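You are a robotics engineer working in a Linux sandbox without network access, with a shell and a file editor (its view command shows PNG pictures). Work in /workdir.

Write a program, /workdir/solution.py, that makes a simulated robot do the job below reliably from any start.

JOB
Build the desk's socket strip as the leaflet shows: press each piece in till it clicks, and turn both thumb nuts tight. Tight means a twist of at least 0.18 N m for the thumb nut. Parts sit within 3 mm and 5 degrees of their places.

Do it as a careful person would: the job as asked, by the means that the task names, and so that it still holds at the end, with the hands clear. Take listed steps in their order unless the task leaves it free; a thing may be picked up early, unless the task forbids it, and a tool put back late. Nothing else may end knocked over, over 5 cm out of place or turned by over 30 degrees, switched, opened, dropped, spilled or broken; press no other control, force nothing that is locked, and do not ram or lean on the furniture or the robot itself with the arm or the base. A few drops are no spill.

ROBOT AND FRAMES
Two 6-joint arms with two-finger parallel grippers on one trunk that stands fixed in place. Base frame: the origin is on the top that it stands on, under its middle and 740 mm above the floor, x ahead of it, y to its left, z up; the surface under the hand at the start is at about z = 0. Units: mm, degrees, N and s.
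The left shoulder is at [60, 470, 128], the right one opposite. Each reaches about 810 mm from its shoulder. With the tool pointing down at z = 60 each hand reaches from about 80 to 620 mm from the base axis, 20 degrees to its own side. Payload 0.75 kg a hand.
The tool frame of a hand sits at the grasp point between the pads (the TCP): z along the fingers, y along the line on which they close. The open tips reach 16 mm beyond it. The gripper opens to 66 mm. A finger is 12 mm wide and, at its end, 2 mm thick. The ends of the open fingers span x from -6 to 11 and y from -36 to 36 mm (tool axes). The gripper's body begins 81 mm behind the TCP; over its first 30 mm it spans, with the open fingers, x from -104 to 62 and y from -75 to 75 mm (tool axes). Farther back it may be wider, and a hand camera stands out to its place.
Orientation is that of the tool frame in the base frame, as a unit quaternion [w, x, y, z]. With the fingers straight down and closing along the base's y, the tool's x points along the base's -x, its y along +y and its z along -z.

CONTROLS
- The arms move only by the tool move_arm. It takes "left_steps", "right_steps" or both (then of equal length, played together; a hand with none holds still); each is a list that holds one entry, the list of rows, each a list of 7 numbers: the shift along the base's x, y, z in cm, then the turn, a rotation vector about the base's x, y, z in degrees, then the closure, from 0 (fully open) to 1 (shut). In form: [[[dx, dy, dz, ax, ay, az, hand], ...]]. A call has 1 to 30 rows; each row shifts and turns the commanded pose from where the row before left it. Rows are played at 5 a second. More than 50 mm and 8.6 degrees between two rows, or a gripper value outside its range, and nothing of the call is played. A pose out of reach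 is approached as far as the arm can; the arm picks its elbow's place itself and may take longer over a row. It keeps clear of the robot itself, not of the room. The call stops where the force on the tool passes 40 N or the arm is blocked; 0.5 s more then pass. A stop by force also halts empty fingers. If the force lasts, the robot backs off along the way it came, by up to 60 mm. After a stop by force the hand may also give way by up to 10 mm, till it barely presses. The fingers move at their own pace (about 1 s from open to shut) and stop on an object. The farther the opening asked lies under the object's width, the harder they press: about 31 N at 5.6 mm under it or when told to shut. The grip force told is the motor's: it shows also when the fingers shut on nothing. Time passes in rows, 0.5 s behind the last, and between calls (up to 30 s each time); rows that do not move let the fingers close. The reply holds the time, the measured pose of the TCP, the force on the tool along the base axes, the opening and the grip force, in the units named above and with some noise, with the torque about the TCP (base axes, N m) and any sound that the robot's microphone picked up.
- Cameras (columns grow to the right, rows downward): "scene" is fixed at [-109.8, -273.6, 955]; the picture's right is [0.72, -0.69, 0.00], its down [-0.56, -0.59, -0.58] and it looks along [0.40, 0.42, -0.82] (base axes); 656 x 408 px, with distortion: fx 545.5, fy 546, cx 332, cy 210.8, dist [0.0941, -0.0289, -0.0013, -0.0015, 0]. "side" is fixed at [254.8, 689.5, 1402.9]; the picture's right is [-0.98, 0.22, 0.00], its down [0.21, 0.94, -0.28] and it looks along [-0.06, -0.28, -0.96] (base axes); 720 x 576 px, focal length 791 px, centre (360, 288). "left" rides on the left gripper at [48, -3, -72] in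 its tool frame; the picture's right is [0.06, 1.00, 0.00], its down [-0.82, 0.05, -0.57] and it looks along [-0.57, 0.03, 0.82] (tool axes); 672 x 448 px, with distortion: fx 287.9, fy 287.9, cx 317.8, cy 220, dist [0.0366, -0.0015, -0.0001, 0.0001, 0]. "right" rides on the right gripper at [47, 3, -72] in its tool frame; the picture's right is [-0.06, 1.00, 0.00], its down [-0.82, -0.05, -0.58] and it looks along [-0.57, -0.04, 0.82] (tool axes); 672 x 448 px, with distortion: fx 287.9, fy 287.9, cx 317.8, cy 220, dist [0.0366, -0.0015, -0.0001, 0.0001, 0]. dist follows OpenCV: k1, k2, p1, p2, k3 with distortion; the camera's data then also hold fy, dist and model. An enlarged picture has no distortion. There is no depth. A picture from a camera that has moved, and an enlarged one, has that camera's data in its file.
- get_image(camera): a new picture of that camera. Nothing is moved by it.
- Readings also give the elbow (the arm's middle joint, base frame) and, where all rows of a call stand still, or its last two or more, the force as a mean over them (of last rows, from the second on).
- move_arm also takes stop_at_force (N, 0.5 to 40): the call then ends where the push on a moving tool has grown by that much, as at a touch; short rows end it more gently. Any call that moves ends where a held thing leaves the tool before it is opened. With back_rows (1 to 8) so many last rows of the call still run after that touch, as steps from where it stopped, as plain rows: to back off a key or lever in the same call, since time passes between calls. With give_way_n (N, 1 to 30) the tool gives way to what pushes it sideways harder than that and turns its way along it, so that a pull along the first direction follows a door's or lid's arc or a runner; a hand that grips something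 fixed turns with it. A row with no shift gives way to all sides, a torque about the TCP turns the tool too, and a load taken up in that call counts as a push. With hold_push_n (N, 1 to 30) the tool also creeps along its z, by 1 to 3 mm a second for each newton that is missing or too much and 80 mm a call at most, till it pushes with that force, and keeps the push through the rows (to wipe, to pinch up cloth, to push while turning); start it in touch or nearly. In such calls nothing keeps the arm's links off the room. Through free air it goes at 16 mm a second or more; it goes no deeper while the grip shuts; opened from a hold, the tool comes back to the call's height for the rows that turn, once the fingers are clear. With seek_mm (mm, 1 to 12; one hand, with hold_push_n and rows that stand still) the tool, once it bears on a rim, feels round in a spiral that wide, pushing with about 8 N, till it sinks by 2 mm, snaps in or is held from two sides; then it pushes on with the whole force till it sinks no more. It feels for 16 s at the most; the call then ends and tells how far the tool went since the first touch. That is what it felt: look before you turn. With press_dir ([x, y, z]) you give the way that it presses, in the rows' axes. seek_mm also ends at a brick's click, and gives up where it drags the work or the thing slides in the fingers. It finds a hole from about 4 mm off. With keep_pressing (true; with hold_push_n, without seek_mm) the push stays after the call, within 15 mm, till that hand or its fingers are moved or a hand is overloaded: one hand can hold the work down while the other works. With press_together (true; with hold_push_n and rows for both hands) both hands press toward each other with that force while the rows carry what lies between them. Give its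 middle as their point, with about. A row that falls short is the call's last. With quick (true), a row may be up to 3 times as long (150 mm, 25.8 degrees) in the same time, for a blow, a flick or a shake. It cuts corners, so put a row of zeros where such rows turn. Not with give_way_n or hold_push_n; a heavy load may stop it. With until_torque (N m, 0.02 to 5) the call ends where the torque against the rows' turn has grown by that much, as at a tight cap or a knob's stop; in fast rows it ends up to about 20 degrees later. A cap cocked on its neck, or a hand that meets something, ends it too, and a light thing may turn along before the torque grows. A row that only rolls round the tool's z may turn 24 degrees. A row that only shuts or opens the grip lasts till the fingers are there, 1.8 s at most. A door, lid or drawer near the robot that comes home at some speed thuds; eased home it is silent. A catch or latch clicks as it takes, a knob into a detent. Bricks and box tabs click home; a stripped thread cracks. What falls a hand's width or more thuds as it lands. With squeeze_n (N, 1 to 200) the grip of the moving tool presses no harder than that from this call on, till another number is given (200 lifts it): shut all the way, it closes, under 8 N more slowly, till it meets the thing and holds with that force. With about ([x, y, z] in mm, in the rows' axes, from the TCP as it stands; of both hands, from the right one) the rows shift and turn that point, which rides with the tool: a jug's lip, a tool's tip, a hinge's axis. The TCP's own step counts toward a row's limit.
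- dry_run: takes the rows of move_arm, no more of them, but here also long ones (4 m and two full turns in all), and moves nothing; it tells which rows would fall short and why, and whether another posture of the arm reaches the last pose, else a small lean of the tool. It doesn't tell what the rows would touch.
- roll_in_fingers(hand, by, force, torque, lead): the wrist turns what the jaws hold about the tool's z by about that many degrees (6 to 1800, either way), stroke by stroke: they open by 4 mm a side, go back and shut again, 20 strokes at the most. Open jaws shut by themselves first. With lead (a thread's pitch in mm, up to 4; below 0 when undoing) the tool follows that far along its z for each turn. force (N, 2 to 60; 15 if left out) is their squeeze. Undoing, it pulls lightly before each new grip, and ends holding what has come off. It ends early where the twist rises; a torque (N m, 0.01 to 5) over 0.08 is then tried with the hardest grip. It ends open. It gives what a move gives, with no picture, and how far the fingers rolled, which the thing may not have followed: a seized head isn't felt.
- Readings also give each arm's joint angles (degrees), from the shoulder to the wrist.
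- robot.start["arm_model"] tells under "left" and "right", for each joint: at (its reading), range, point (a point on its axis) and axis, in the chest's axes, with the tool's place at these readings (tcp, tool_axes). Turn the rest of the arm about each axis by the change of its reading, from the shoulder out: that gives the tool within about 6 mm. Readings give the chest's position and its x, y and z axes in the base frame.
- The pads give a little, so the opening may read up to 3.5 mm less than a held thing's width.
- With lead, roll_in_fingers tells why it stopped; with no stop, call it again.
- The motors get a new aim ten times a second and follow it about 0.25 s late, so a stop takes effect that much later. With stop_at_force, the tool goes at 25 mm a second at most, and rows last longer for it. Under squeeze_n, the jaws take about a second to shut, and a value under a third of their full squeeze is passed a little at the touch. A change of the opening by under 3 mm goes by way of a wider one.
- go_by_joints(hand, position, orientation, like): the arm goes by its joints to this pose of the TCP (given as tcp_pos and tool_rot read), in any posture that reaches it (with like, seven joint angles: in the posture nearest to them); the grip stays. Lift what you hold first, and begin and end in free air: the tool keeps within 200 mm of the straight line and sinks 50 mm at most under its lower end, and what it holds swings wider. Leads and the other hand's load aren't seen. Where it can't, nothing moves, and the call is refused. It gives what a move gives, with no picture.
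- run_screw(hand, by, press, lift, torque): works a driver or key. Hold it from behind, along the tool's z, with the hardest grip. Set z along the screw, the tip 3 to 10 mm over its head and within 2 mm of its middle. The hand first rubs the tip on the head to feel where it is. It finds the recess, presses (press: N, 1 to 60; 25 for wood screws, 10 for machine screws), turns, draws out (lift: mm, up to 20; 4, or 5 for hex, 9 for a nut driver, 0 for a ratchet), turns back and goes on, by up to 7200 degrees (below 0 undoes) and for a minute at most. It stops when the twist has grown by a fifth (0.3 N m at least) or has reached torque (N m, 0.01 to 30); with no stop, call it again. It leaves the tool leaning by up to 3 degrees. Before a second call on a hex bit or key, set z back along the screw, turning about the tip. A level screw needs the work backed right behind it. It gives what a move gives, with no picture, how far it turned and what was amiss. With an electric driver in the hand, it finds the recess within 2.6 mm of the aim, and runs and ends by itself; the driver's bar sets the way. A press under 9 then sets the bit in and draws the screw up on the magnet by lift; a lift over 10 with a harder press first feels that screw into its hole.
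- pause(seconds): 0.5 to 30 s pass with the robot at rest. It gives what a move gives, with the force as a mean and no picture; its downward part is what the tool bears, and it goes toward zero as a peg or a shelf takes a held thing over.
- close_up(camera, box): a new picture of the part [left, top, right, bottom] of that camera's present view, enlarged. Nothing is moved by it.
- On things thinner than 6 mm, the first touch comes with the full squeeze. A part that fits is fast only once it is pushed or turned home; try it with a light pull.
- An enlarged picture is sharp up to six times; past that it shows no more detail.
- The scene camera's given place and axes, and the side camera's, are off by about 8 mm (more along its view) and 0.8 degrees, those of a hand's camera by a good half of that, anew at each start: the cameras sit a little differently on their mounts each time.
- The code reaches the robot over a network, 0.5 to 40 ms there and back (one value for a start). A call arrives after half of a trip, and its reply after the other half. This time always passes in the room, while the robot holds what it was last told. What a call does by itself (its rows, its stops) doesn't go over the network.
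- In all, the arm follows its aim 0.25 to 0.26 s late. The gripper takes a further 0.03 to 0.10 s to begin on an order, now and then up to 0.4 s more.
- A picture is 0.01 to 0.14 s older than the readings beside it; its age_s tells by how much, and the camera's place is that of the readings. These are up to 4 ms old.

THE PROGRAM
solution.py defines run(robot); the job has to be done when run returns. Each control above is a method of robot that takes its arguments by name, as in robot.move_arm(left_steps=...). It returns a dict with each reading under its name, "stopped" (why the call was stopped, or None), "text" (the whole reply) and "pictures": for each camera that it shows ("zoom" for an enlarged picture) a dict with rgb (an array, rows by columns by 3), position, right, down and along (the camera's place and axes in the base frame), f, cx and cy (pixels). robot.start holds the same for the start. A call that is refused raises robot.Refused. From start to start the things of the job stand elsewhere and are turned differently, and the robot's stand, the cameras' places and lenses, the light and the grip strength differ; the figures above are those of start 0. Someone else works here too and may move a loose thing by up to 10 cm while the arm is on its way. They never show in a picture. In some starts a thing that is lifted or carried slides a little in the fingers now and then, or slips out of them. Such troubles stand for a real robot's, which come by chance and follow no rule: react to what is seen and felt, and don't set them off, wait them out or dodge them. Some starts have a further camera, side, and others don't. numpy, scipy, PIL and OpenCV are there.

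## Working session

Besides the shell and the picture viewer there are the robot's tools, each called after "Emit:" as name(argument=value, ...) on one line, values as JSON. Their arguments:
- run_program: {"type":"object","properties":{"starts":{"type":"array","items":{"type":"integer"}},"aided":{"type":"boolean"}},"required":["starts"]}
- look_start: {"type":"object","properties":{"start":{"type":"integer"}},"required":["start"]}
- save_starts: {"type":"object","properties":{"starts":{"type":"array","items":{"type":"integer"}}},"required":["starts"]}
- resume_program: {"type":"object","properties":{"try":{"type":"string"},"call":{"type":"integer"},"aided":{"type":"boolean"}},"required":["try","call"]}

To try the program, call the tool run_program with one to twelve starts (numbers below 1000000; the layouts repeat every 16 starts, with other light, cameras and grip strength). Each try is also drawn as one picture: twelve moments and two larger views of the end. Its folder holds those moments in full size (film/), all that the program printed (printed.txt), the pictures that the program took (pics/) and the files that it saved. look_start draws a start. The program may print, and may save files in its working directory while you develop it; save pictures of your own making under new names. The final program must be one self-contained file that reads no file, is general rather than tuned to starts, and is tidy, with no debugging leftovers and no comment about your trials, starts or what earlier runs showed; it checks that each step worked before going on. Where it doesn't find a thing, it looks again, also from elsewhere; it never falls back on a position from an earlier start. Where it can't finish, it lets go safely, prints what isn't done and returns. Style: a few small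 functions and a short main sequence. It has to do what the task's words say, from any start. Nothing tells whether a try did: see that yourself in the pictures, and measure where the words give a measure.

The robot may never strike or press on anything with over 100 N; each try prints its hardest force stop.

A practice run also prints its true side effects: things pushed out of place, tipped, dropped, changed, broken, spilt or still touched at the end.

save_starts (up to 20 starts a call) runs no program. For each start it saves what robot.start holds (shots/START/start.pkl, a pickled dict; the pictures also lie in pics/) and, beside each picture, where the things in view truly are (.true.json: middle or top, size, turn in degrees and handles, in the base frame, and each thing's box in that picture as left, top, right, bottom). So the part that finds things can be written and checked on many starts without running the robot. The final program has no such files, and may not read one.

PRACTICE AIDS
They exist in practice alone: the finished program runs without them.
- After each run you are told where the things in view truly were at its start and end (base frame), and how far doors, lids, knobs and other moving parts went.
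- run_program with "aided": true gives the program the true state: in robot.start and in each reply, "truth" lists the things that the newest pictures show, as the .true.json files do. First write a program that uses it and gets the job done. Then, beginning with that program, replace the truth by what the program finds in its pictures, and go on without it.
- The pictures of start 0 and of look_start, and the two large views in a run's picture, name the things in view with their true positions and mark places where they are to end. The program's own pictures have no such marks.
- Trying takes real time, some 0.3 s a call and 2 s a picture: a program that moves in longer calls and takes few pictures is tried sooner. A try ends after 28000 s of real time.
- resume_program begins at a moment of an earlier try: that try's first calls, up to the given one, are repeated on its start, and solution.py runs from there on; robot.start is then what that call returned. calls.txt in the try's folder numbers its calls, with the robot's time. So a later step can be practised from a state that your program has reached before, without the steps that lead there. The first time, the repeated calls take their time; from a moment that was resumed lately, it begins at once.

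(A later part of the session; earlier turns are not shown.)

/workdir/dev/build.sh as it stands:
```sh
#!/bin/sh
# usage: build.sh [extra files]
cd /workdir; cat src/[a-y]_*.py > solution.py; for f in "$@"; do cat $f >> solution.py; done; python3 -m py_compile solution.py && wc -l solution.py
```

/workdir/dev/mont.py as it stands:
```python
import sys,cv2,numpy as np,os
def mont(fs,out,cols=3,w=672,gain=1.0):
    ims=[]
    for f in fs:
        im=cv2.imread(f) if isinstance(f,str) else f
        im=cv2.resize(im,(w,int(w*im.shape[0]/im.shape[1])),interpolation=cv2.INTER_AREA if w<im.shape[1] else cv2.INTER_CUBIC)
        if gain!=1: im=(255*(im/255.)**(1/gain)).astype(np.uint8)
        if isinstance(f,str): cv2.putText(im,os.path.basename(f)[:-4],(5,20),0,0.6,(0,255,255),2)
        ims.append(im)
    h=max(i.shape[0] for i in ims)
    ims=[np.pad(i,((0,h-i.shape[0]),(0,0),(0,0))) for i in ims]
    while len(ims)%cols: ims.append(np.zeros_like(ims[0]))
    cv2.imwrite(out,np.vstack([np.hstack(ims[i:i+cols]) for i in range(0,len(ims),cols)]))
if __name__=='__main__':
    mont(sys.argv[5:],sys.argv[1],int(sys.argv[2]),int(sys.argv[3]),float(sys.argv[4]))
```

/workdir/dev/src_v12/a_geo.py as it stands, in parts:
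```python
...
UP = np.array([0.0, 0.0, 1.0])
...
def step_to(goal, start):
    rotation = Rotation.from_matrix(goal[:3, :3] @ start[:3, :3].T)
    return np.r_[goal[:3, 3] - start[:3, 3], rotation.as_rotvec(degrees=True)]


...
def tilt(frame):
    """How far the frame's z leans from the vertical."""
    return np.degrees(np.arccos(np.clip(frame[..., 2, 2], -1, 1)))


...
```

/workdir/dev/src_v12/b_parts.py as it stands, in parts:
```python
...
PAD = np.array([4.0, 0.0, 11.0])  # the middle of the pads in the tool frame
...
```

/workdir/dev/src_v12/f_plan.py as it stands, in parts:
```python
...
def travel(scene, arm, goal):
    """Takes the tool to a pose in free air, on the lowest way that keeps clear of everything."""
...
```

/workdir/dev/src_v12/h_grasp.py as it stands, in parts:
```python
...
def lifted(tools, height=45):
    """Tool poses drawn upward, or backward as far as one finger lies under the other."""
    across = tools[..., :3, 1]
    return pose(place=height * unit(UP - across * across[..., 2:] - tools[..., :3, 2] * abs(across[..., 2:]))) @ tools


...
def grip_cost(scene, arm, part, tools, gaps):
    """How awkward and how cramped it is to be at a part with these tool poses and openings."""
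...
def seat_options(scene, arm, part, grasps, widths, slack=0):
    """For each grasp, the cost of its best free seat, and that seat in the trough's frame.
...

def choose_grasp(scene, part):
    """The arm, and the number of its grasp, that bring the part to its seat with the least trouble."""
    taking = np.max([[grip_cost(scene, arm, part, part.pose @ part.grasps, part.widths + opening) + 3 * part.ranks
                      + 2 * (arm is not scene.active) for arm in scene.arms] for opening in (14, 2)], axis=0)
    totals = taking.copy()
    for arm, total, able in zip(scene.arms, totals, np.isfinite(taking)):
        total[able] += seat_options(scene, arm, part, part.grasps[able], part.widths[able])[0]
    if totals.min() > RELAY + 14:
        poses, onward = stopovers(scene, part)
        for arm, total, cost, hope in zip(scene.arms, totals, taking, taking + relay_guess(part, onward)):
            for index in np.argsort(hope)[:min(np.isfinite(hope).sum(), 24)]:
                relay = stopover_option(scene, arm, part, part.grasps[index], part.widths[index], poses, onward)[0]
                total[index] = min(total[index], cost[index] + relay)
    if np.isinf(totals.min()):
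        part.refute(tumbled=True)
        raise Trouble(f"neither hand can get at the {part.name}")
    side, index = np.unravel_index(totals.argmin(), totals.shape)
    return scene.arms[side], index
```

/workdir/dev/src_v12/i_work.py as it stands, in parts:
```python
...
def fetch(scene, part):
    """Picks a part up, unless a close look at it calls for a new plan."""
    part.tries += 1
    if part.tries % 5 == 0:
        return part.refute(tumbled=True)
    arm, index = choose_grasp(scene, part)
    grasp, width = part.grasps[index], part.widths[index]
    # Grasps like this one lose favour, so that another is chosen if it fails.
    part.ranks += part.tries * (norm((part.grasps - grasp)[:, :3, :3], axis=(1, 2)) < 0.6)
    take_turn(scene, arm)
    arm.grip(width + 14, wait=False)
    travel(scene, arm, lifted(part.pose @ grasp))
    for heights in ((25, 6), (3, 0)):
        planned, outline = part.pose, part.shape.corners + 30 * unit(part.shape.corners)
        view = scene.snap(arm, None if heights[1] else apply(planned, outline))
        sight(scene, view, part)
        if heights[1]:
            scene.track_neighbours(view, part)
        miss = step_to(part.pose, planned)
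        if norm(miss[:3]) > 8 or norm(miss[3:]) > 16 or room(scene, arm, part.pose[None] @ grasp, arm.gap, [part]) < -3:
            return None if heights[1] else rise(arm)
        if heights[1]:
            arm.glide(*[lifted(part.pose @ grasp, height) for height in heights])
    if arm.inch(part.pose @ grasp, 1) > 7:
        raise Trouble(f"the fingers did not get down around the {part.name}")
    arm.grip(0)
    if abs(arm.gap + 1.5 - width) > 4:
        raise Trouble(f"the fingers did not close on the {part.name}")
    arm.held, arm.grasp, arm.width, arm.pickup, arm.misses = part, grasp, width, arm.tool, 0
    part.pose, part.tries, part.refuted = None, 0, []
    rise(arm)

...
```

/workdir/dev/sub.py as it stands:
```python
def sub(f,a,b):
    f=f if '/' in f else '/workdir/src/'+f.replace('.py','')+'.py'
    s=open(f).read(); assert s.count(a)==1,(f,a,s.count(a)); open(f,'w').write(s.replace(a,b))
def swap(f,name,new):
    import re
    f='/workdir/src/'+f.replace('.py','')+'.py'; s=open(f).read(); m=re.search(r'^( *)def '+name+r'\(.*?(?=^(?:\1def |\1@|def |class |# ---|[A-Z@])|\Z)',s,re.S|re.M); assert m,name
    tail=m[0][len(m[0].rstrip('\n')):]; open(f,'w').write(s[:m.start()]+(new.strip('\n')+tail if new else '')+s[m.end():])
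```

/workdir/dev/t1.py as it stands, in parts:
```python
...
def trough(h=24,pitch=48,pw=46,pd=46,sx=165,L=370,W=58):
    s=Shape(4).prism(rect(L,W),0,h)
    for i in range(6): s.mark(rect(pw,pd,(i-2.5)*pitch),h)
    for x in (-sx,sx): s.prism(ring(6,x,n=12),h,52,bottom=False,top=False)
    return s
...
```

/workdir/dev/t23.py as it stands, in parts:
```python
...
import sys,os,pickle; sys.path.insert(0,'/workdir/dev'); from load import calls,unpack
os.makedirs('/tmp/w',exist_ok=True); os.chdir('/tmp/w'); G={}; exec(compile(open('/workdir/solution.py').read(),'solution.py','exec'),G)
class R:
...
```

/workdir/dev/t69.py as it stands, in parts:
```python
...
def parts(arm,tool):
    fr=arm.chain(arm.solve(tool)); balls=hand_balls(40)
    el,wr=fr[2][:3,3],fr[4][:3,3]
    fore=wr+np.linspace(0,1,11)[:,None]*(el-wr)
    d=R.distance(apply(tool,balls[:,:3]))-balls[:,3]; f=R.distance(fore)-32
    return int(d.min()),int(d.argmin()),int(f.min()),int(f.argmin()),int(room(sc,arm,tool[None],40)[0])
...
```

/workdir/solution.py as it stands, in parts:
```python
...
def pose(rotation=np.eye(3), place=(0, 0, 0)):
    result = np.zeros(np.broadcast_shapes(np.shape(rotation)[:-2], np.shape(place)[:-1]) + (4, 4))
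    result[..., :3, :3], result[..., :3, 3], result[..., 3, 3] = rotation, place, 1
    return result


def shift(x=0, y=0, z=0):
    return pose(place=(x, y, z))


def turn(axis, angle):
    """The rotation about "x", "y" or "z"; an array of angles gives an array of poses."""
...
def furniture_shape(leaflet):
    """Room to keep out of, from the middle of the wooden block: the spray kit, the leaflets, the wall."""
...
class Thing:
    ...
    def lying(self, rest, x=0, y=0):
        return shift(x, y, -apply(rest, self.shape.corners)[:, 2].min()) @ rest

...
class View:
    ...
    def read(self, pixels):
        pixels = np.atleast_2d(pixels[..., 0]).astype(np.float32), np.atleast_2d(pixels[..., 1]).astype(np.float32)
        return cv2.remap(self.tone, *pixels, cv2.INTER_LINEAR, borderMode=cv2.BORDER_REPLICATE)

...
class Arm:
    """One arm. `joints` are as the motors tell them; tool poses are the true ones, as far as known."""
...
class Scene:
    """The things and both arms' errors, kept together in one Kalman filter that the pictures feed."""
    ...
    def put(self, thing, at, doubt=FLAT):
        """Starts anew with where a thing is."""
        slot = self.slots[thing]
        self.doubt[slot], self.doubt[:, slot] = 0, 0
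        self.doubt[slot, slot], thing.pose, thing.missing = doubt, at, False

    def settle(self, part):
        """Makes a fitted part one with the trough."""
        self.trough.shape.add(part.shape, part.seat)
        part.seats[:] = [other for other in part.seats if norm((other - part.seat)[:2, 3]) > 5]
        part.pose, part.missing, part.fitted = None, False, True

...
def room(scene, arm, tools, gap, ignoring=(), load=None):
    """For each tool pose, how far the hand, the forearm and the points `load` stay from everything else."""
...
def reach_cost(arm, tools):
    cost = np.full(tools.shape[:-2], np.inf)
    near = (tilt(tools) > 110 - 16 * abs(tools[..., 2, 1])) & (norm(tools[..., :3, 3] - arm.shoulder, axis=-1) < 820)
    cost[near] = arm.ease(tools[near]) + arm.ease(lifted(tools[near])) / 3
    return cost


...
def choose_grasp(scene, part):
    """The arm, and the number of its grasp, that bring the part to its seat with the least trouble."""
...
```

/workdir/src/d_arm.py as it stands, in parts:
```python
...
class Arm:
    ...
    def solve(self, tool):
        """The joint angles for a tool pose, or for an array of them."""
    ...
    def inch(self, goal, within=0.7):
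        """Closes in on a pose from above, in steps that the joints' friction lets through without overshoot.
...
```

View /workdir/runs/053_start241/film.png

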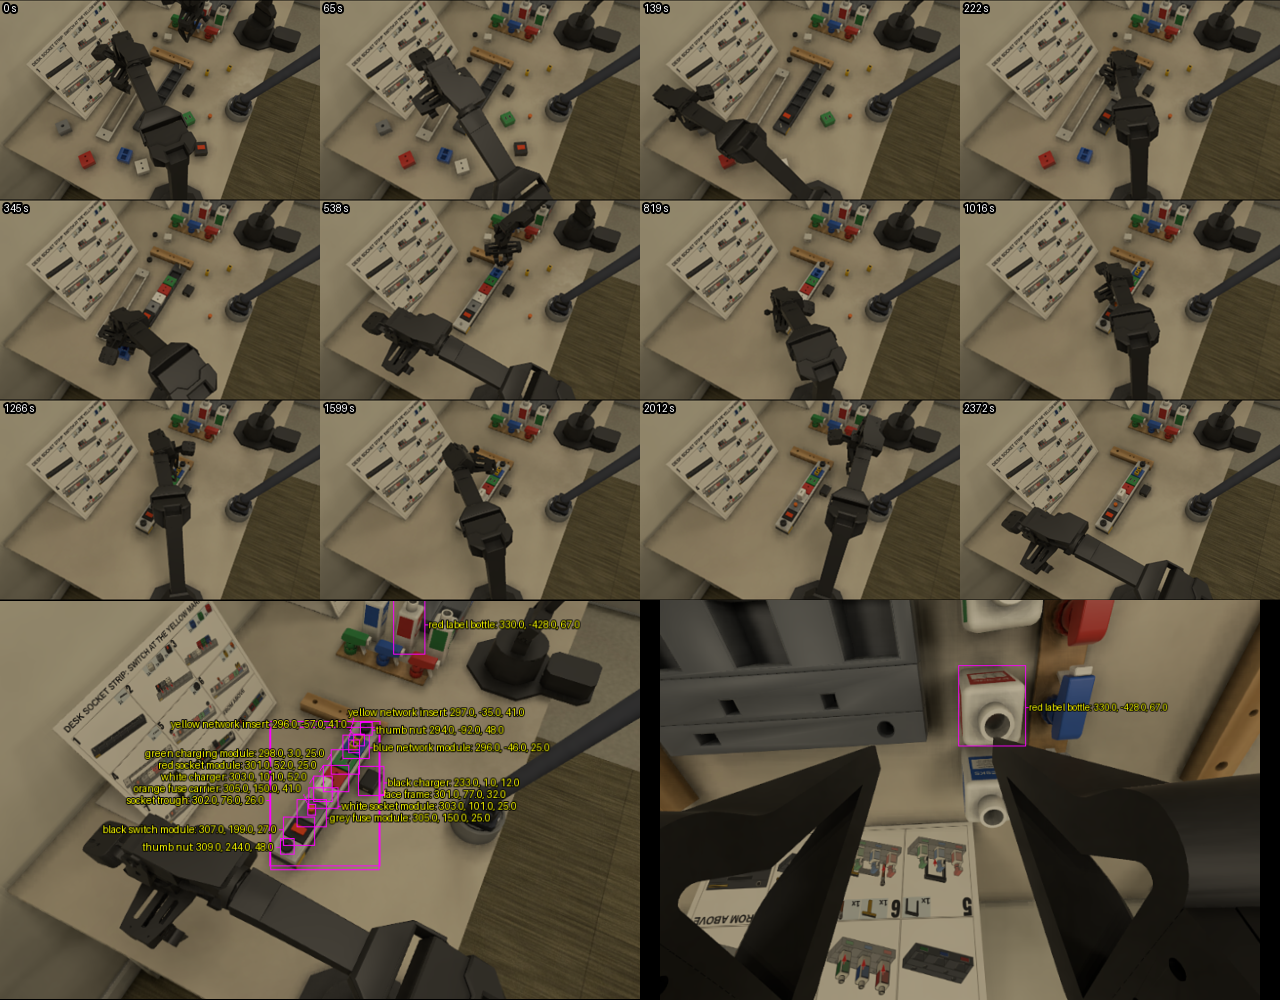

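View /workdir/runs/053_start252/film.png

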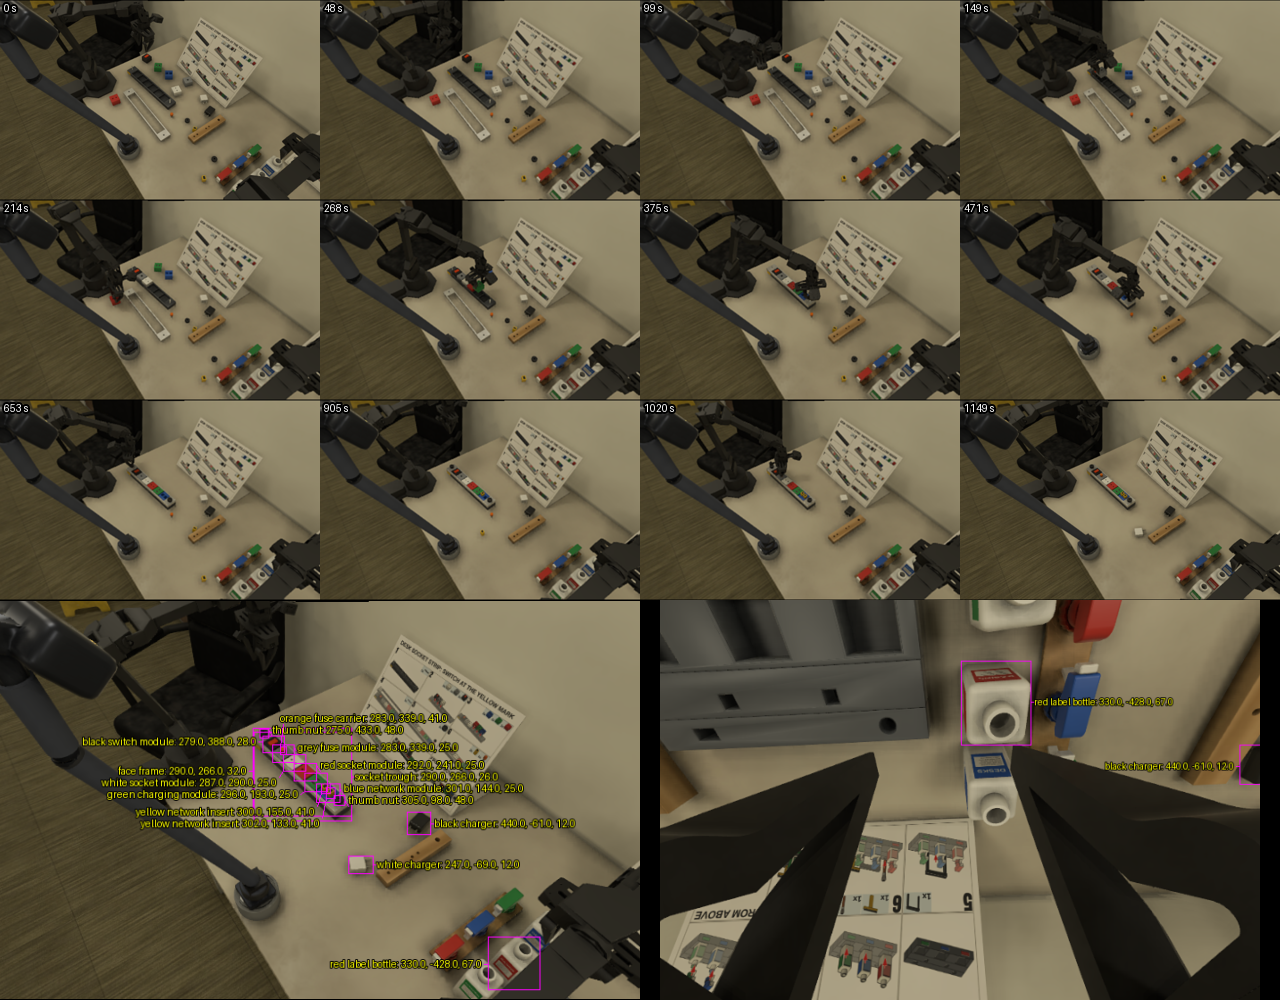

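```bash
cd /workdir && cat src/b_parts.py && sed -n 1,110p src/e_scene.py
```

```text
# ---------------------------------------------------------------- what things look like

# Ranges of brightness, red against green and yellow against blue, as logs relative to the table.
COLOURS = {
    "black": ((-1.9, -0.55), (-0.10, 0.04), (-0.24, 0.03)),
    "slate": ((-1.7, -0.45), (-0.12, 0.00), (-0.28, -0.04)),
    "grey": ((-1.0, -0.05), (-0.10, -0.01), (-0.22, -0.05)),
    "white": ((-0.45, 0.6), (-0.07, -0.01), (-0.16, -0.05)),
    "red": ((-1.4, -0.2), (0.45, 1.30), (0.20, 0.62)),
    "green": ((-1.4, -0.2), (-1.00, -0.25), (-0.05, 0.25)),
    "blue": ((-1.5, -0.2), (-0.90, -0.13), (-1.40, -0.40)),
    "yellow": ((-1.3, 0.1), (0.05, 0.26), (0.48, 1.90)),
    "orange": ((-1.1, 0.0), (0.34, 1.00), (0.42, 1.40)),
    "brass": ((-1.3, 0.6), (0.03, 0.30), (0.35, 1.60)),
    "wood": ((-0.8, 0.2), (0.14, 0.40), (0.25, 0.65)),
}
PITCH, STUD, RAIL = 49, 168, 25.8
TWIST = 0.33  # N m that a nut is turned to, as read with the friction of the wrist in it
PAD = np.array([4.0, 0.0, 11.0])  # the middle of the pads in the tool frame


def module(colour, *marks):
    shape = Shape(2.5).prism(rect(45, 45), -17, 17, colour)
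    for outline in marks:
        shape.mark(outline, 17)
    return shape


def charger(colour, height):
    top = height / 2
    shape = Shape(2).prism(rect(32, 19), 21.5 - top, top - 2.5, colour, 2.5).mark(rect(12, 5), top)
    for x in (-9.5, 9.5):
        shape.prism(rect(0.4, 0.4, x), 2 - top, 19 - top, radius=1.8)
    return shape


def trough_shape():
    shape = Shape(4, PITCH).prism(rect(369, 57.4), -10, 10, "slate").block(rect(340, 36), -14, -10)
    for pocket in range(6):
        shape.mark(rect(47, 47, (pocket - 2.5) * PITCH), 10)
    for x in (-STUD, STUD):
        shape.prism(rect(0.4, 0.4, x), 10, 36, radius=2.3)
    return shape


def frame_shape():
    shape = Shape(4).rim(rect(369, 57.2), -8, 8.2, "white").mark(rect(291, 46), 8.2).mark(rect(291, 46), -6, -UP)
    for side in (-1, 1):
        shape.block(rect(39, 57.2, side * 165), -8, 8).block(rect(291, 5.6, 0, side * RAIL), -8, 8)
        shape.mark(ring(7.4, side * STUD), 8.2).mark(ring(10.4, side * STUD), -8.2, -UP)
        for z in (-8, 8):
            shape.paint(np.r_[level(ring(26, side * 165), z),
                              between([-146, side * 26, z], [146, side * 26, z], 12)], "white")
    return shape


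def hole_shape(diameter):
    return Shape().block(ring(diameter), -2, -1).mark(ring(diameter, corners=36), 0)


def block_shape():
    return Shape(4).prism(rect(210, 40), -12, 12, "wood")


@lru_cache(None)
def fingers(gap):
    """The two fingers in the tool frame."""
    shape = Shape(2)
    for side in (-1, 1):
        def section(back):
            width = [-0.7 - 0.44 * back, 9.3 + 0.2 * back]
            depth = [gap / 2 + 0.14 * back, gap / 2 + 1.5 + 0.44 * back]
            return np.array([[x, side * y, 16 - back] for x in width for y in depth])

        tip, root = section(0), section(55)
        shape.solid(np.r_[tip, root, root - 25 * UP]).block(rect(52, 70, -10, side * (gap / 2 + 55)), -70, -36)
        facing = [np.array([1, 0, -1])] * 2
        shape.line(tip[0], tip[2], facing).line(tip[2], tip[3], facing)
        shape.line(tip[0], root[0], facing).line(tip[3], section(35)[3], facing)
    return shape


@lru_cache(None)
def hand_balls(gap):
    """Balls (x, y, z, radius) in the tool frame that cover the gripper: the body's first, then the fingers'."""
    balls = [(0, y, -100, 26) for y in range(-54, 55, 18)] + [(0, 0, z, 34) for z in (-135, -165, -200)]
    balls += [(52, 0, -84, 17), (40, 0, -108, 20), (-50, 0, -120, 26), (-86, -8, -118, 30), (-86, 8, -118, 30)]
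    balls += [(x, side * y, z, 16) for x in (-10, 10) for side in (-1, 1) for y, z in ((64, -92), (gap / 2 + 28, -70))]
    for back in (0, 3, 7, 12, 18, 25, 34, 44, 55, 68):
        wide = min(back, 55)
        for x in np.linspace(-0.7 - 0.44 * wide, 9.3 + 0.2 * wide, 4 + back // 16):
            for y in (gap / 2 + 0.14 * wide, gap / 2 + 1.5 + 0.44 * wide):
                balls += [(x, y, 16 - back, 0.04 * back), (x, -y, 16 - back, 0.04 * back)]
    return np.array(balls)


def furniture_shape(leaflet):
    """Room to keep out of, from the middle of the wooden block: the spray kit, the leaflets, the wall."""
    shape = Shape().block(rect(248, 56, -10, -210), -12, -2).block(rect(256, 42, -25, -208), -12, 56)
    shape.block(rect(290, 440, -35, -482), -12, 130)
    for right, left in ((leaflet - 220, leaflet + 220), (-745, -305)):
        shape.solid(np.array([[x, y, z] for y in (right, left) for x, z in ((153, -12), (328, 258), (345, -12))]))
    return shape.block(rect(100, 2000, 490), -12, 900)


def unknown_room():
    """Where anything may stand, as long as the table has not been looked at."""
    shape = Shape().block(rect(800, 1400, 350), 0, 150)
    return shape.solid(np.array([[x, y, z] for y in (-900, 700)
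                                 for x, z in ((450, 0), (640, 290), (900, 290), (900, 0))]))


def robot_shape():
    shape = Shape().block(ring(104), 0, 32).block(ring(68), 0, 90)
    shape.solid(np.r_[level(ring(46), 85), level(ring(46, -150), 585)], 26)
    for y in (-470, 470):
        shape.block(ring(226, 60, y), 0, 24).block(ring(130, 60, y), 0, 175)
    return shape


class Thing:
    """Something on the table. Its frame lies in its middle, with x along the trough once it is fitted."""

    def __init__(self, name, shape, colour, turns=2):
        self.name, self.shape, self.colour, self.long = name, shape, colour, shape.radius > 100
        self.turns = turns  # how many turns about z leave it as it is
        self.rests = [np.eye(4)]  # how it can lie on the table, the usual way first
        self.pose, self.missing, self.tumbled = None, True, False
        self.oriented = False  # whether the mark at its end has been seen
        self.lights, self.merit = [], 0  # of the fits since it was found
        self.refuted = []  # places where a close look did not show it
        self.unseen_from = []  # and the tool's poses at such looks

    def refute(self, tumbled=False):
        """Notes that it is not where, or not as, it was thought to be."""
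        self.missing, self.tumbled = True, self.tumbled or tumbled
        self.refuted.append(self.pose[:3, 3])

    def lying(self, rest, x=0, y=0):
        return shift(x, y, -apply(rest, self.shape.corners)[:, 2].min()) @ rest

    def any_way(self):
        """Turns that cover the ways in which it may have landed. A long thing keeps its heading, roughly."""
        if self.long:
            return np.array([turn("z", heading(self.pose) + yaw) @ turn("y", pitch) @ turn("x", roll)
                             for yaw in np.arange(-20, 21, 2.5) for pitch in (0, -4, 4, -8, 8)
                             for roll in (0, -20, 20, -43, 43, -66, 66, 90)[:3 if pitch else None]])
        return np.array([turn("z", bearing) @ turn("y", lean) @ turn("z", spin) for lean in range(0, 181, 18)
                         for bearing in np.linspace(0, 360, int(20 * np.sin(np.radians(lean))) + 1, endpoint=False)
                         for spin in range(0, 360 // self.turns, 18 if self.turns <= 4 else 30)])

    def lookalikes(self):
        """The turns and shifts after which it looks much the same, beginning with none."""
        if self.shape.repeats and not self.oriented:
            return [shift(count * self.shape.repeats) for count in (0, -1, 1)]
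        if "charger" in self.name:
            return shift(z=9.5) @ turn("y", [0, 90, 180, 270]) @ shift(z=-9.5)
        turns = [np.eye(4)] + [turn("z", 90)] * (self.turns == 2 and not self.long)
        return turns + [turn("x", 180) @ each for each in turns if self.tumbled and not self.long]


class Part(Thing):
    """A piece to be fitted at one of `seats` in the trough's frame, which it meets `entry` mm higher up.

    It is gripped across one of `widths` (along its y, along its x) at one of the heights `holds`,
    the best first, and the tool may lean by `lean` degrees when it is set in. A piece that clicks
    is pushed home with the fingertips `span` mm apart. The face frame can also be taken by a rail.
    """

    def __init__(self, name, shape, colour, seats, entry, widths, holds, span=0, turns=2, lean=25):
        super().__init__(name, shape, colour, turns)
        self.seats, self.entry, self.lean, self.span, self.clicks = seats, entry, lean, span, span > 0
        self.seat, self.fitted, self.turned, self.tries = None, False, 0, 0
        self.rests += [turn("x", 90), turn("x", 180)] + [turn("y", 90)] * (turns == 2 and not self.long)
        self.twins = turn("z", np.arange(turns) * 360 / turns)
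        self.releases = self.twins[None]  # for each rest, the poses relative to it in which the part may be let go
        if self.long:  # the hand cannot lie level on the table, so the frame is let go a little short of a quarter turn
            short = [self.lying(turn("x", 62), 0, -20), shift(z=22) @ self.lying(turn("x", 96)),
                     self.lying(self.rests[2])]
            self.releases = np.array([np.r_[self.twins, inv(self.lying(rest)) @ at @ self.twins]
                                      for rest, at in zip(self.rests, short)])
        grips = [(shift(z=hold) @ turn("z", angle), widths[angle // 90 % len(widths)], rank)
                 for rank, hold in enumerate(holds) for angle in range(0, 360, 90 if turns <= 4 else 30)]
        height = np.ptp(shape.corners[:, 2])
        middles = ([shift(y=y) for y in (-RAIL, RAIL)] if self.long
                   else [shift(z=shape.corners[:, 2].max() - height / 2)])
        grips += [(middle @ turn("x", angle), height, 2) for middle in middles for angle in (90, -90)]
        grips += [(middle @ twin, 6, 3) for middle in middles for twin in self.twins if self.long]
        grips = [(at @ turn("y", slant) @ pose(place=-PAD), width, rank) for at, width, rank in grips
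                 for slant in range(0, 360, 10) if width < (60 if rank < 2 else 40)]
        self.grasps, self.widths, self.ranks = (np.array(column, float) for column in zip(*grips))


def job_parts():
    """The pieces in the leaflet's order."""
    def pocket(number, z, x=0):
        return shift((number - 2.5) * PITCH + x, 0, z)

    holes = ring(7.7, -9.5), ring(7.7, 9.5)
    modules = [("black switch", module("black").prism(rect(16, 28), 17, 21, "orange")),
               ("grey fuse", module("grey", ring(13))),
               ("white socket", module("white", *holes)),
               ("red socket", module("red", *holes)),
               ("green charging", module("green", rect(15, 7, 0, -9.25), rect(15, 7, 0, 9.25))),
               ("blue network", module("blue", rect(17, 19, -11), rect(17, 19, 11)))]
    parts = [Part(name + " module", shape, name.split()[0], [pocket(number, 11)], 16, [45], (8, 2), 35,
                  4 if "fuse" in name else 2) for number, (name, shape) in enumerate(modules)]
    parts.append(Part("face frame", frame_shape(), "white", [shift(z=18)], 30, [58, 370], (1,)))
    nut = Shape(2).prism(ring(24.8, corners=20), -4, 8, "black").prism(ring(13.5), -8, -4).mark(ring(6.1), 8)
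    nut.mark(ring(6.1), -8, -UP).paint(level(ring(10), -8), "brass")
    studs = [shift(x, 0, 34) for x in (-STUD, STUD)]
    parts += [Part("thumb nut", nut, "black", studs, 10, [26], (0,), 0, 12, 5) for _ in studs]
    insert = Shape(1.5).prism(rect(15, 17), -15, 15, "yellow").mark(rect(9.3, 12.4), 15)
    ports = [pocket(5, 27, x) for x in (-11, 11)]
    parts += [Part("yellow network insert", insert, "yellow", ports, 16, [17, 15], (11, 0), 12) for _ in ports]
    carrier = Shape(1.5).prism(ring(15), 0, 14, "orange").prism(ring(10), -15, 0).mark(ring(2, corners=6), 14)
    parts.append(Part("orange fuse carrier", carrier, "orange", [pocket(1, 28)], 15, [16], (10, 4), 6, 12))
    for number, colour, height in ((2, "white", 56), (3, "black", 66)):
        parts.append(Part(colour + " charger", charger(colour, height), colour, [pocket(number, 9 + height / 2)],
                          19, [24, 37], (height / 2 - 11, 9), 12, lean=60))
        parts[-1].rests = [turn("x", 90), turn("y", 90), turn("x", 180)]
    return parts


# ---------------------------------------------------------------- where everything is

FLAT = spread(10, 10, 0.2, 0.1, 0.1, 4)  # the doubt about a thing newly seen on the table
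LOOSE = spread(6, 6, 8, 5, 5, 5)  # and about one that may lie askew
ASTRAY = spread(25, 25, 12, 8, 8, 8)  # and about one that has fallen
STIRRED = spread(4, 4, 0, 0, 0, 3)  # how far a thing may have gone since it was last seen
TABLE = np.stack(np.meshgrid(np.arange(0, 720, 3.0), np.arange(-360, 660, 3.0)), -1)


def convincing(fit, expected=True):
    """Whether a fit shows its thing. Where the thing is expected, shade and glare may spoil its colour."""
    if fit is None:
        return False
    colour = fit.shaded if expected else fit.colour
    together = fit.score + 0.4 * colour > 0.8 or expected and fit.merit > 1.2
    return together and fit.score > 0.45 and colour > (0.3 if expected and fit.score > 0.7 else 0.45)


@lru_cache(None)
def stencil(thing, angle):
    """Weights over the table's cells: for the thing's footprint, and against a band around it."""
    half = int(thing.shape.radius / 3) + 7
    inside = np.zeros((2 * half + 1,) * 2, np.uint8)
    for corners in thing.shape.pieces:
        outline = apply(turn("z", angle) @ thing.rests[0], corners)[:, :2] / 3 + half
        cv2.fillConvexPoly(inside, cv2.convexHull(np.int32(outline.round())), 1)
    around = abs(cv2.distanceTransform(1 - inside, cv2.DIST_L2, 3) - 3.5) < 2
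    return np.float32(inside / inside.sum() - 0.9 * around / around.sum())


def likely_places(view, thing):
    """Where the view has patches of the thing's colour and size: how good each is, its x and y, and its turn."""
    grid = level(TABLE.reshape(-1, 2), min(thing.lying(thing.rests[0])[2, 3] * 1.5, 20))
    pixels = view.project(grid).reshape(TABLE.shape)
    suits = likeness(view.read(pixels), thing.colour) * ((pixels > 0) & (pixels < view.size)).all(2)
    for shape, at in view.blockers:
        for corners in shape.pieces:
            outline = view.onto(apply(at, corners), grid[0, 2])
            cv2.fillConvexPoly(suits, cv2.convexHull(np.int32((outline - TABLE[0, 0]) / 3)), 0)
    angles = range(0, 180, 5 if thing.long else 180)
    responses = np.array([cv2.filter2D(suits, -1, stencil(thing, angle)) for angle in angles])
    steepness = unit(view.camera[:3, 3] - grid)[:, 2].reshape(suits.shape)
    best = responses.max(0) * np.clip((steepness - 0.5) / 0.4, 0, 1)
    for _ in range(3):
        _, value, _, (column, row) = cv2.minMaxLoc(best)
        if value > 0.12:
            yield value, *TABLE[row, column], angles[responses[:, row, column].argmax()]
        cv2.circle(best, (column, row), min(int(thing.shape.radius / 3) + 2, 15), 0, -1)


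class Scene:
    """The things and both arms' errors, kept together in one Kalman filter that the pictures feed."""

    def __init__(self, robot):
        self.arms = [Arm(robot, "left"), Arm(robot, "right")]
        self.active, self.surveys = None, 0
        self.trough, self.block = Thing("trough", trough_shape(), "slate"), Thing("block", block_shape(), "wood")
        self.parts = job_parts()
        self.things = [self.block, self.trough] + self.parts
        self.fixtures = [(robot_shape(), np.eye(4))]
        self.unknown = [(unknown_room(), np.eye(4))]
        self.slots = {arm: slice(18 * k, 18 * k + 18) for k, arm in enumerate(self.arms)}
        self.slots.update({thing: slice(36 + 6 * k, 42 + 6 * k) for k, thing in enumerate(self.things)})
        self.doubt = np.zeros((36 + 6 * len(self.things),) * 2)
        for arm in self.arms:
            self.doubt[self.slots[arm], self.slots[arm]] = Arm.DOUBT

    def obstacles(self, *but):
        return self.fixtures + [(thing.shape, thing.pose) for thing in self.things
                                if thing.pose is not None and thing not in but]

    def spare_room(self, thing, points):
        return np.min([shape.distance(apply(inv(at), points)) for shape, at in self.obstacles(thing)], axis=0)

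    def perch(self, thing, x, y):
        """About where the middle of a thing is that fell at this place."""
        column = np.array([x, y, 0]) + np.outer(range(0, 100, 4), UP)
        return column[(np.minimum(self.spare_room(thing, column), column[:, 2])
                       > min(thing.shape.radius / 2, 18)).argmax()]

    def put(self, thing, at, doubt=FLAT):
        """Starts anew with where a thing is."""
        slot = self.slots[thing]
        self.doubt[slot], self.doubt[:, slot] = 0, 0
        self.doubt[slot, slot], thing.pose, thing.missing = doubt, at, False

    def settle(self, part):
        """Makes a fitted part one with the trough."""
        self.trough.shape.add(part.shape, part.seat)
        part.seats[:] = [other for other in part.seats if norm((other - part.seat)[:2, 3]) > 5]
        part.pose, part.missing, part.fitted = None, False, True

    def snap(self, arm, points=None):
        """A view from the arm's camera, enlarged on the given points."""
        arm.mounted = arm.mounted or arm.gap > 65 and arm.find_mount()
        view = View(*arm.photograph(None if points is None else apply(inv(arm.tool), points)))
        view.arm, view.joints, view.in_tool, view.gap = arm, arm.joints, view.camera, round(arm.gap) - 1
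        if arm.table_tone is None:
            self.face(view, None)
            grid = level(TABLE[::5, ::5].reshape(-1, 2), 0)
            arm.table_tone = np.median(view.read(view.project(grid[view.sees(grid)]))[0], axis=0)
        view.tone -= arm.table_tone
        return view

    def face(self, view, thing):
        """Brings the view's camera up to date, and lists what may hide the thing from it."""
        arm = view.arm
        if arm.last_look is not view.joints:
```

```bash
cd /workdir && sed -n '690,748p' runs/053_start252/calls.txt | tr '\n' ';' | sed 's/ s move_arm/m/g; s/ s close_up/C/g'; echo; python3 dev/mont.py v/a.png 4 320 1.0 $(ls runs/053_start252/pics/*zoom.png | tail -26 | awk 'NR<=10||NR>24'); for f in $(ls runs/053_start252/pics/*zoom.json | tail -24 | awk 'NR<=8||NR>22'); do echo $(basename $f) $(cut -c1-170 $f); done; cat > dev/t90.py <<'EOF'
import sys,pickle,time; sys.path.insert(0,'/workdir')
import importlib; exec(open('/workdir/solution.py').read())
np.set_printoptions(suppress=True,precision=1,linewidth=200)
Arm.find_mount=lambda s:True
class R:
    start=pickle.load(open('/workdir/shots/12/start.pkl','rb'))
def make(tr,block,leaf,upto):
    sc=Scene(R()); sc.unknown=[]; sc.active=sc.arms[0]
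    sc.put(sc.trough,shift(tr[0],tr[1],14)@turn('z',tr[2])); sc.trough.oriented=True
    sc.put(sc.block,shift(*block,12)); sc.fixtures.append((furniture_shape(leaf),shift(*block,12)))
    for p in sc.parts[:upto]: p.seat=p.seats[0]; sc.settle(p)
    return sc
def lay(sc,p,x,y,a): sc.put(p,shift(x,y)@turn('z',a)@p.lying(p.rests[0]))
if __name__=='__main__':
  for a in (176,-4):
    sc=make((302,76,-93),(330,-163),270,13); p=sc.parts[13]; lay(sc,p,233,1,a)
    for arm in sc.arms:
        tools=p.pose@p.grasps; ok=np.isfinite(reach_cost(arm,tools))
        for op in (14,8,5,2): print(a,arm.side,ok.sum(),op,np.sort([room(sc,arm,t[None],w+op,[p])[0] for t,w in zip(tools[ok],p.widths[ok])])[::-1][:8])
    try: print(choose_grasp(sc,p))
    except Trouble as e: print(e)
EOF
timeout 100 python3 dev/t90.py; grep -h "find block" runs/*/log.txt | sort | uniq | tail -5
```

```text
690 1077.2m;691 1077.2C;692 1080.8m;693 1080.8C;694 1088.5m;695 1095.0m;696 1095.0C;697 1096.7m;698 1096.7C;699 1097.5m;700 1098.2m;701 1099.6m;702 1101.2m;703 1101.2C;704 1102.5m;705 1104.0m;706 1104.0C;707 1105.3m;708 1106.8m;709 1106.8C;710 1108.0m;711 1108.0C;712 1109.3m;713 1109.3C;714 1110.5m;715 1110.5C;716 1111.8m;717 1111.8C;718 1113.1m;719 1113.1C;720 1114.3m;721 1114.3C;722 1115.5m;723 1115.5C;724 1116.8m;725 1116.8C;726 1118.1m;727 1118.1C;728 1119.4m;729 1119.4C;730 1120.7m;731 1120.7C;732 1121.9m;733 1121.9C;734 1123.1m;735 1123.1C;736 1124.4m;737 1124.4C;738 1125.7m;739 1125.7C;740 1127.0m;741 1128.7m;742 1130.0m;743 1133.6m;744 1136.1m;745 1138.0m;746 1139.5m;747 1146.1m;748 1149.4m;
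735_zoom.json {"position": [84.1, 31.5, 89.2], "right": [0.4954, 0.8681, -0.0294], "down": [0.2261, -0.0963, 0.9693], "along": [0.8388, -0.4868, -0.244], "f": 293.9, "cx": 324.9, "cy":
739_zoom.json {"position": [158.7, 101.3, 255.4], "right": [0.7496, 0.6242, -0.2201], "down": [0.5959, -0.4917, 0.635], "along": [0.2881, -0.6071, -0.7405], "f": 293.9, "cx": 324.9, "c
742_zoom.json {"position": [75.6, -99.8, 253.9], "right": [-0.816, 0.5605, -0.1412], "down": [0.3235, 0.6453, 0.6921], "along": [0.479, 0.5191, -0.7079], "f": 293.9, "cx": 324.9, "cy":
744_zoom.json {"position": [288.9, 21.0, 252.1], "right": [-0.8898, -0.1001, 0.4454], "down": [-0.0151, 0.9815, 0.1906], "along": [-0.4562, 0.1628, -0.8748], "f": 293.9, "cx": 324.9, "
747_zoom.json {"position": [215.8, -50.7, 145.7], "right": [-0.4625, -0.8857, 0.04], "down": [-0.8839, 0.4571, -0.099], "along": [0.0693, -0.0811, -0.9943], "f": 293.9, "cx": 324.9, "c
749_zoom.json {"position": [217.2, -54.7, 105.8], "right": [-0.4672, -0.884, 0.0177], "down": [-0.8813, 0.4638, -0.0904], "along": [0.0717, -0.0579, -0.9958], "f": 462.5, "cx": 315.2,
754_zoom.json {"position": [217.6, -52.6, 138.4], "right": [-0.463, -0.8862, 0.0162], "down": [-0.8842, 0.4605, -0.0784], "along": [0.0621, -0.0506, -0.9968], "f": 293.9, "cx": 324.9,
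757_zoom.json {"position": [217.4, -52.9, 183.6], "right": [-0.4616, -0.8869, 0.0167], "down": [-0.8849, 0.459, -0.0785], "along": [0.062, -0.051, -0.9967], "f": 293.9, "cx": 324.9, "c
788_zoom.json {"position": [218.9, -53.8, 236.7], "right": [-0.4517, -0.8918, 0.0256], "down": [-0.8894, 0.4478, -0.0926], "along": [0.0712, -0.0646, -0.9954], "f": 293.9, "cx": 324.9,
790_zoom.json {"position": [218.9, -53.7, 237.0], "right": [-0.4517, -0.8918, 0.0261], "down": [-0.8894, 0.4476, -0.0929], "along": [0.0713, -0.0652, -0.9953], "f": 293.9, "cx": 324.9,
176 left 33 14 [-2.9 -2.9 -3.  -3.  -3.  -3.  -3.  -3.1]
176 left 33 8 [-2.9 -2.9 -2.9 -2.9 -3.8 -3.8 -3.8 -3.8]
176 left 33 5 [-2.4 -2.4 -2.5 -2.5 -2.5 -2.6 -2.7 -2.7]
176 left 33 2 [-1.  -1.1 -1.2 -1.3 -1.3 -1.3 -1.3 -1.4]
176 right 24 14 [-2.9 -2.9 -3.  -3.  -3.  -3.  -3.  -3.1]
176 right 24 8 [-2.9 -2.9 -2.9 -2.9 -3.8 -3.8 -3.8 -3.9]
176 right 24 5 [-2.4 -2.4 -2.5 -2.5 -2.5 -2.6 -2.7 -2.7]
176 right 24 2 [-1.  -1.1 -1.2 -1.3 -1.3 -1.3 -1.3 -1.4]
neither hand can get at the black charger
-4 left 29 14 [-2.3 -2.4 -2.4 -2.4 -2.4 -2.5 -2.5 -2.6]
-4 left 29 8 [-2.9 -2.9 -2.9 -2.9 -3.4 -3.4 -3.4 -3.6]
-4 left 29 5 [-2.  -2.1 -2.1 -2.2 -2.2 -2.3 -2.3 -2.3]
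-4 left 29 2 [-0.5 -0.7 -0.7 -0.7 -0.8 -0.8 -0.9 -0.9]
-4 right 28 14 [-2.3 -2.4 -2.4 -2.4 -2.4 -2.5 -2.5 -2.6]
-4 right 28 8 [-2.9 -2.9 -2.9 -2.9 -3.3 -3.4 -3.4 -3.4]
-4 right 28 5 [-2.  -2.1 -2.1 -2.2 -2.2 -2.3 -2.3 -2.3]
-4 right 28 2 [-0.5 -0.7 -0.7 -0.7 -0.8 -0.8 -0.9 -0.9]
neither hand can get at the black charger
  find block [374.4 -40.4  12. ] yaw 1 tilt 0
  find block [377.6 -39.9  11.9] yaw 1 tilt 0
  find block [379.  -40.8  11.9] yaw 1 tilt 0
  find block [387.8 -47.7  12. ] yaw -1 tilt 0
  find block [388.1 -50.1  12. ] yaw -0 tilt 0
```

View /workdir/v/a.png

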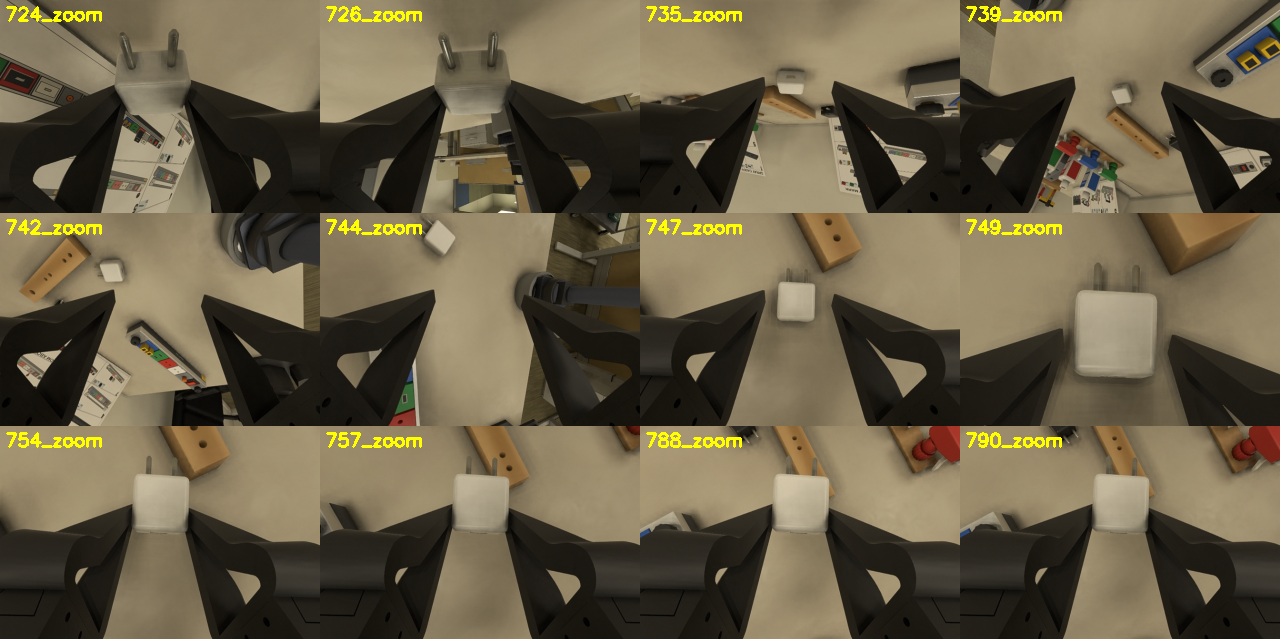

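```bash
cd /workdir/dev && python3 - <<'EOF'
from sub import *
sub('h_grasp','''def choose_grasp(scene, part):
    """The arm, and the number of its grasp, that bring the part to its seat with the least trouble."""
    taking = np.max([[grip_cost(scene, arm, part, part.pose @ part.grasps, part.widths + opening) + 3 * part.ranks
                      + 2 * (arm is not scene.active) for arm in scene.arms] for opening in (14, 2)], axis=0)
    totals''','''def ways_to_take(scene, part):
    """What each grasp costs each arm, and the tool's pose for it. Where it is cramped, the tool is tipped sideways."""
    options = []
    for tip in (0, 12, -12, 20, -20):
        reaches = part.grasps @ pose(place=PAD) @ turn("x", tip) @ pose(place=-PAD - UP * abs(tip) / 5)
        costs = np.max([[grip_cost(scene, arm, part, part.pose @ reaches, part.widths + opening) + 3 * part.ranks
                         + 2 * (arm is not scene.active) for arm in scene.arms] for opening in (14, 2)], axis=0)
        options.append((costs.min() + abs(tip), costs, reaches))
        if costs.min() < 35:
            break
    return min(options, key=lambda option: option[0])[1:]


def choose_grasp(scene, part):
    """The arm, the number of its grasp and the tool's pose for it, that get the part seated with the least trouble."""
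    taking, reaches = ways_to_take(scene, part)
    totals''')
sub('h_grasp','''    return scene.arms[side], index
''','''    return scene.arms[side], index, reaches[index]
''')
sub('i_work','arm, index = choose_grasp','arm, index, reach = choose_grasp')
sub('i_work','travel(scene, arm, lifted(part.pose @ grasp))','travel(scene, arm, lifted(part.pose @ reach))')
sub('i_work','part.pose[None] @ grasp, arm.gap','part.pose[None] @ reach, arm.gap')
sub('i_work','lifted(part.pose @ grasp, height)','lifted(part.pose @ reach, height)')
sub('i_work','arm.inch(part.pose @ grasp, 1)','arm.inch(part.pose @ reach, 1)')
EOF
cd /workdir; dev/build.sh; cat > dev/t91.py <<'EOF'
import sys; sys.path.insert(0,'/workdir/dev')
import t90; from t90 import *
sc=make((302,76,-93),(380,-145),270,13); p=sc.parts[13]; lay(sc,p,233,1,176)
arm,i,r=choose_grasp(sc,p); print(arm.side,step_to(r,p.grasps[i]),room(sc,arm,(p.pose@r)[None],p.widths[i]+14,[p]))
EOF
cat > dev/t92.py <<'EOF'
import sys; sys.path.insert(0,'/workdir/dev')
import t90,json; from t90 import *
sc=make((290,266,-85),(378,-145),270,12); p=sc.parts[12]; lay(sc,sc.parts[13],440,-61,102); arm=sc.arms[0]
def tool(n):
    c=json.load(open(f'/workdir/runs/053_start252/pics/{n}_zoom.json')); return pose(Rotation.from_matrix(np.c_[c['right'],c['down'],c['along']]).as_matrix(),c['position'])@inv(arm.lens.camera)
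for a in (-119,61):
    lay(sc,p,247,-69,a); d=[norm(step_to(p.pose@g,tool(749))) for g in p.grasps]
    if min(d)<25: i=np.argmin(d); print(a,min(d),180-tilt(p.grasps[i]))
p.pose=None; arm.held,arm.grasp,arm.width,arm.gap,arm.closure=p,p.grasps[i],37,36,1; arm.joints=arm.solve(tool(790)); print(arm.joints)
(c,),(seat,)=seat_options(sc,arm,p,arm.grasp[None],np.array([37]),slack=3); print(c)
goal=sc.trough.pose@shift(z=p.entry+24)@seat@arm.grasp; print(arm.solve(goal))
arm.follow=lambda path: print('path',len(path))
_room=t90.room
def rm(s,a,tools,*x):
    f=_room(s,a,tools,*x); print('   ',f[0].round(),f[-1].round(),f.min().round(),a.solve(tools[f.argmin()]),tools[f.argmin()][:3,3]); return f
t90.room=rm
try: travel(sc,arm,goal)
except Trouble as e: print(e)
EOF
timeout 60 python3 dev/t91.py & timeout 60 python3 dev/t92.py; wait
```

```text
1794 solution.py
-119 6.647167068074916 50.0
61 22.414286664583592 130.0
[-83.4  35.9  68.1  39.3  56.8 109.8]
inf
[-23.2  69.8  83.8 -48.6 151.1 -25.7]
    40.0 -78.0 -79.0 [-27.8  67.3  82.6 -41.9 143.9 -15.4] [267.3 271.8  82.4]
    40.0 -78.0 -127.0 [-23.2  69.8  83.8 -48.6 124.  -25.7] [261.4 248.4  16. ]
    40.0 -78.0 -101.0 [-23.2  65.3  86.4 -51.4 124.  -28.9] [262.8 242.1  40.9]
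    40.0 -78.0 -78.0 [-23.2  69.8  83.8 -48.6 151.1 -25.7] [293.7 290.9  92.9]
path 36
right [  2.8   2.1   0.   -0.   -0.  -12. ] [2.2]
```

```bash
cd /workdir; sed -i 's/for a in (-119,61)/for a in (-119,)/' dev/t92.py; timeout 60 python3 dev/t92.py
```

```text
-119 6.647167068074916 50.0
[-83.4  35.9  68.1  39.3  56.8 109.8]
9.46281519293568
[-23.2  31.3  88.2 -22.1 105.7 154.7]
    40.0 9.0 -1.0 [-36.9  32.4  83.6  -8.2  94.6 144.5] [309.  247.8  84.9]
    40.0 9.0 -1.0 [-36.9  32.4  83.6  -8.2  94.6 144.5] [309.  247.8  84.9]
    40.0 9.0 3.0 [-39.   32.1  82.5  -6.   93.6 142.6] [311.7 238.7  87.4]
    40.0 9.0 1.0 [-23.2  27.5  84.1 -23.2 112.9 151.5] [293.7 290.9 160. ]
    40.0 9.0 -5.0 [-23.2  24.3  76.9 -25.4 122.5 146.6] [293.7 290.9 220. ]
    40.0 9.0 4.0 [-23.2  25.8  70.8 -28.4 118.4 142.8] [320.2 267.3 226.5]
    40.0 9.0 -4.0 [-42.2  19.9 101.    1.9  84.5 140.1] [268.9 289.7  81.1]
    40.0 9.0 1.0 [-42.2  19.4 100.6   1.9  85.3 139.8] [268.6 289.6  85.8]
    40.0 9.0 2.0 [-19.9  14.4 102.6 -20.  109.1 156.6] [230.2 339.6 160. ]
    40.0 9.0 -8.0 [-19.9  10.2  95.4 -21.8 119.7 152.1] [230.2 339.6 220. ]
    40.0 9.0 -4.0 [-19.9   8.1  82.3 -26.5 124.  144.4] [251.3 322.  281.1]
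there is no clear way for the left hand
```

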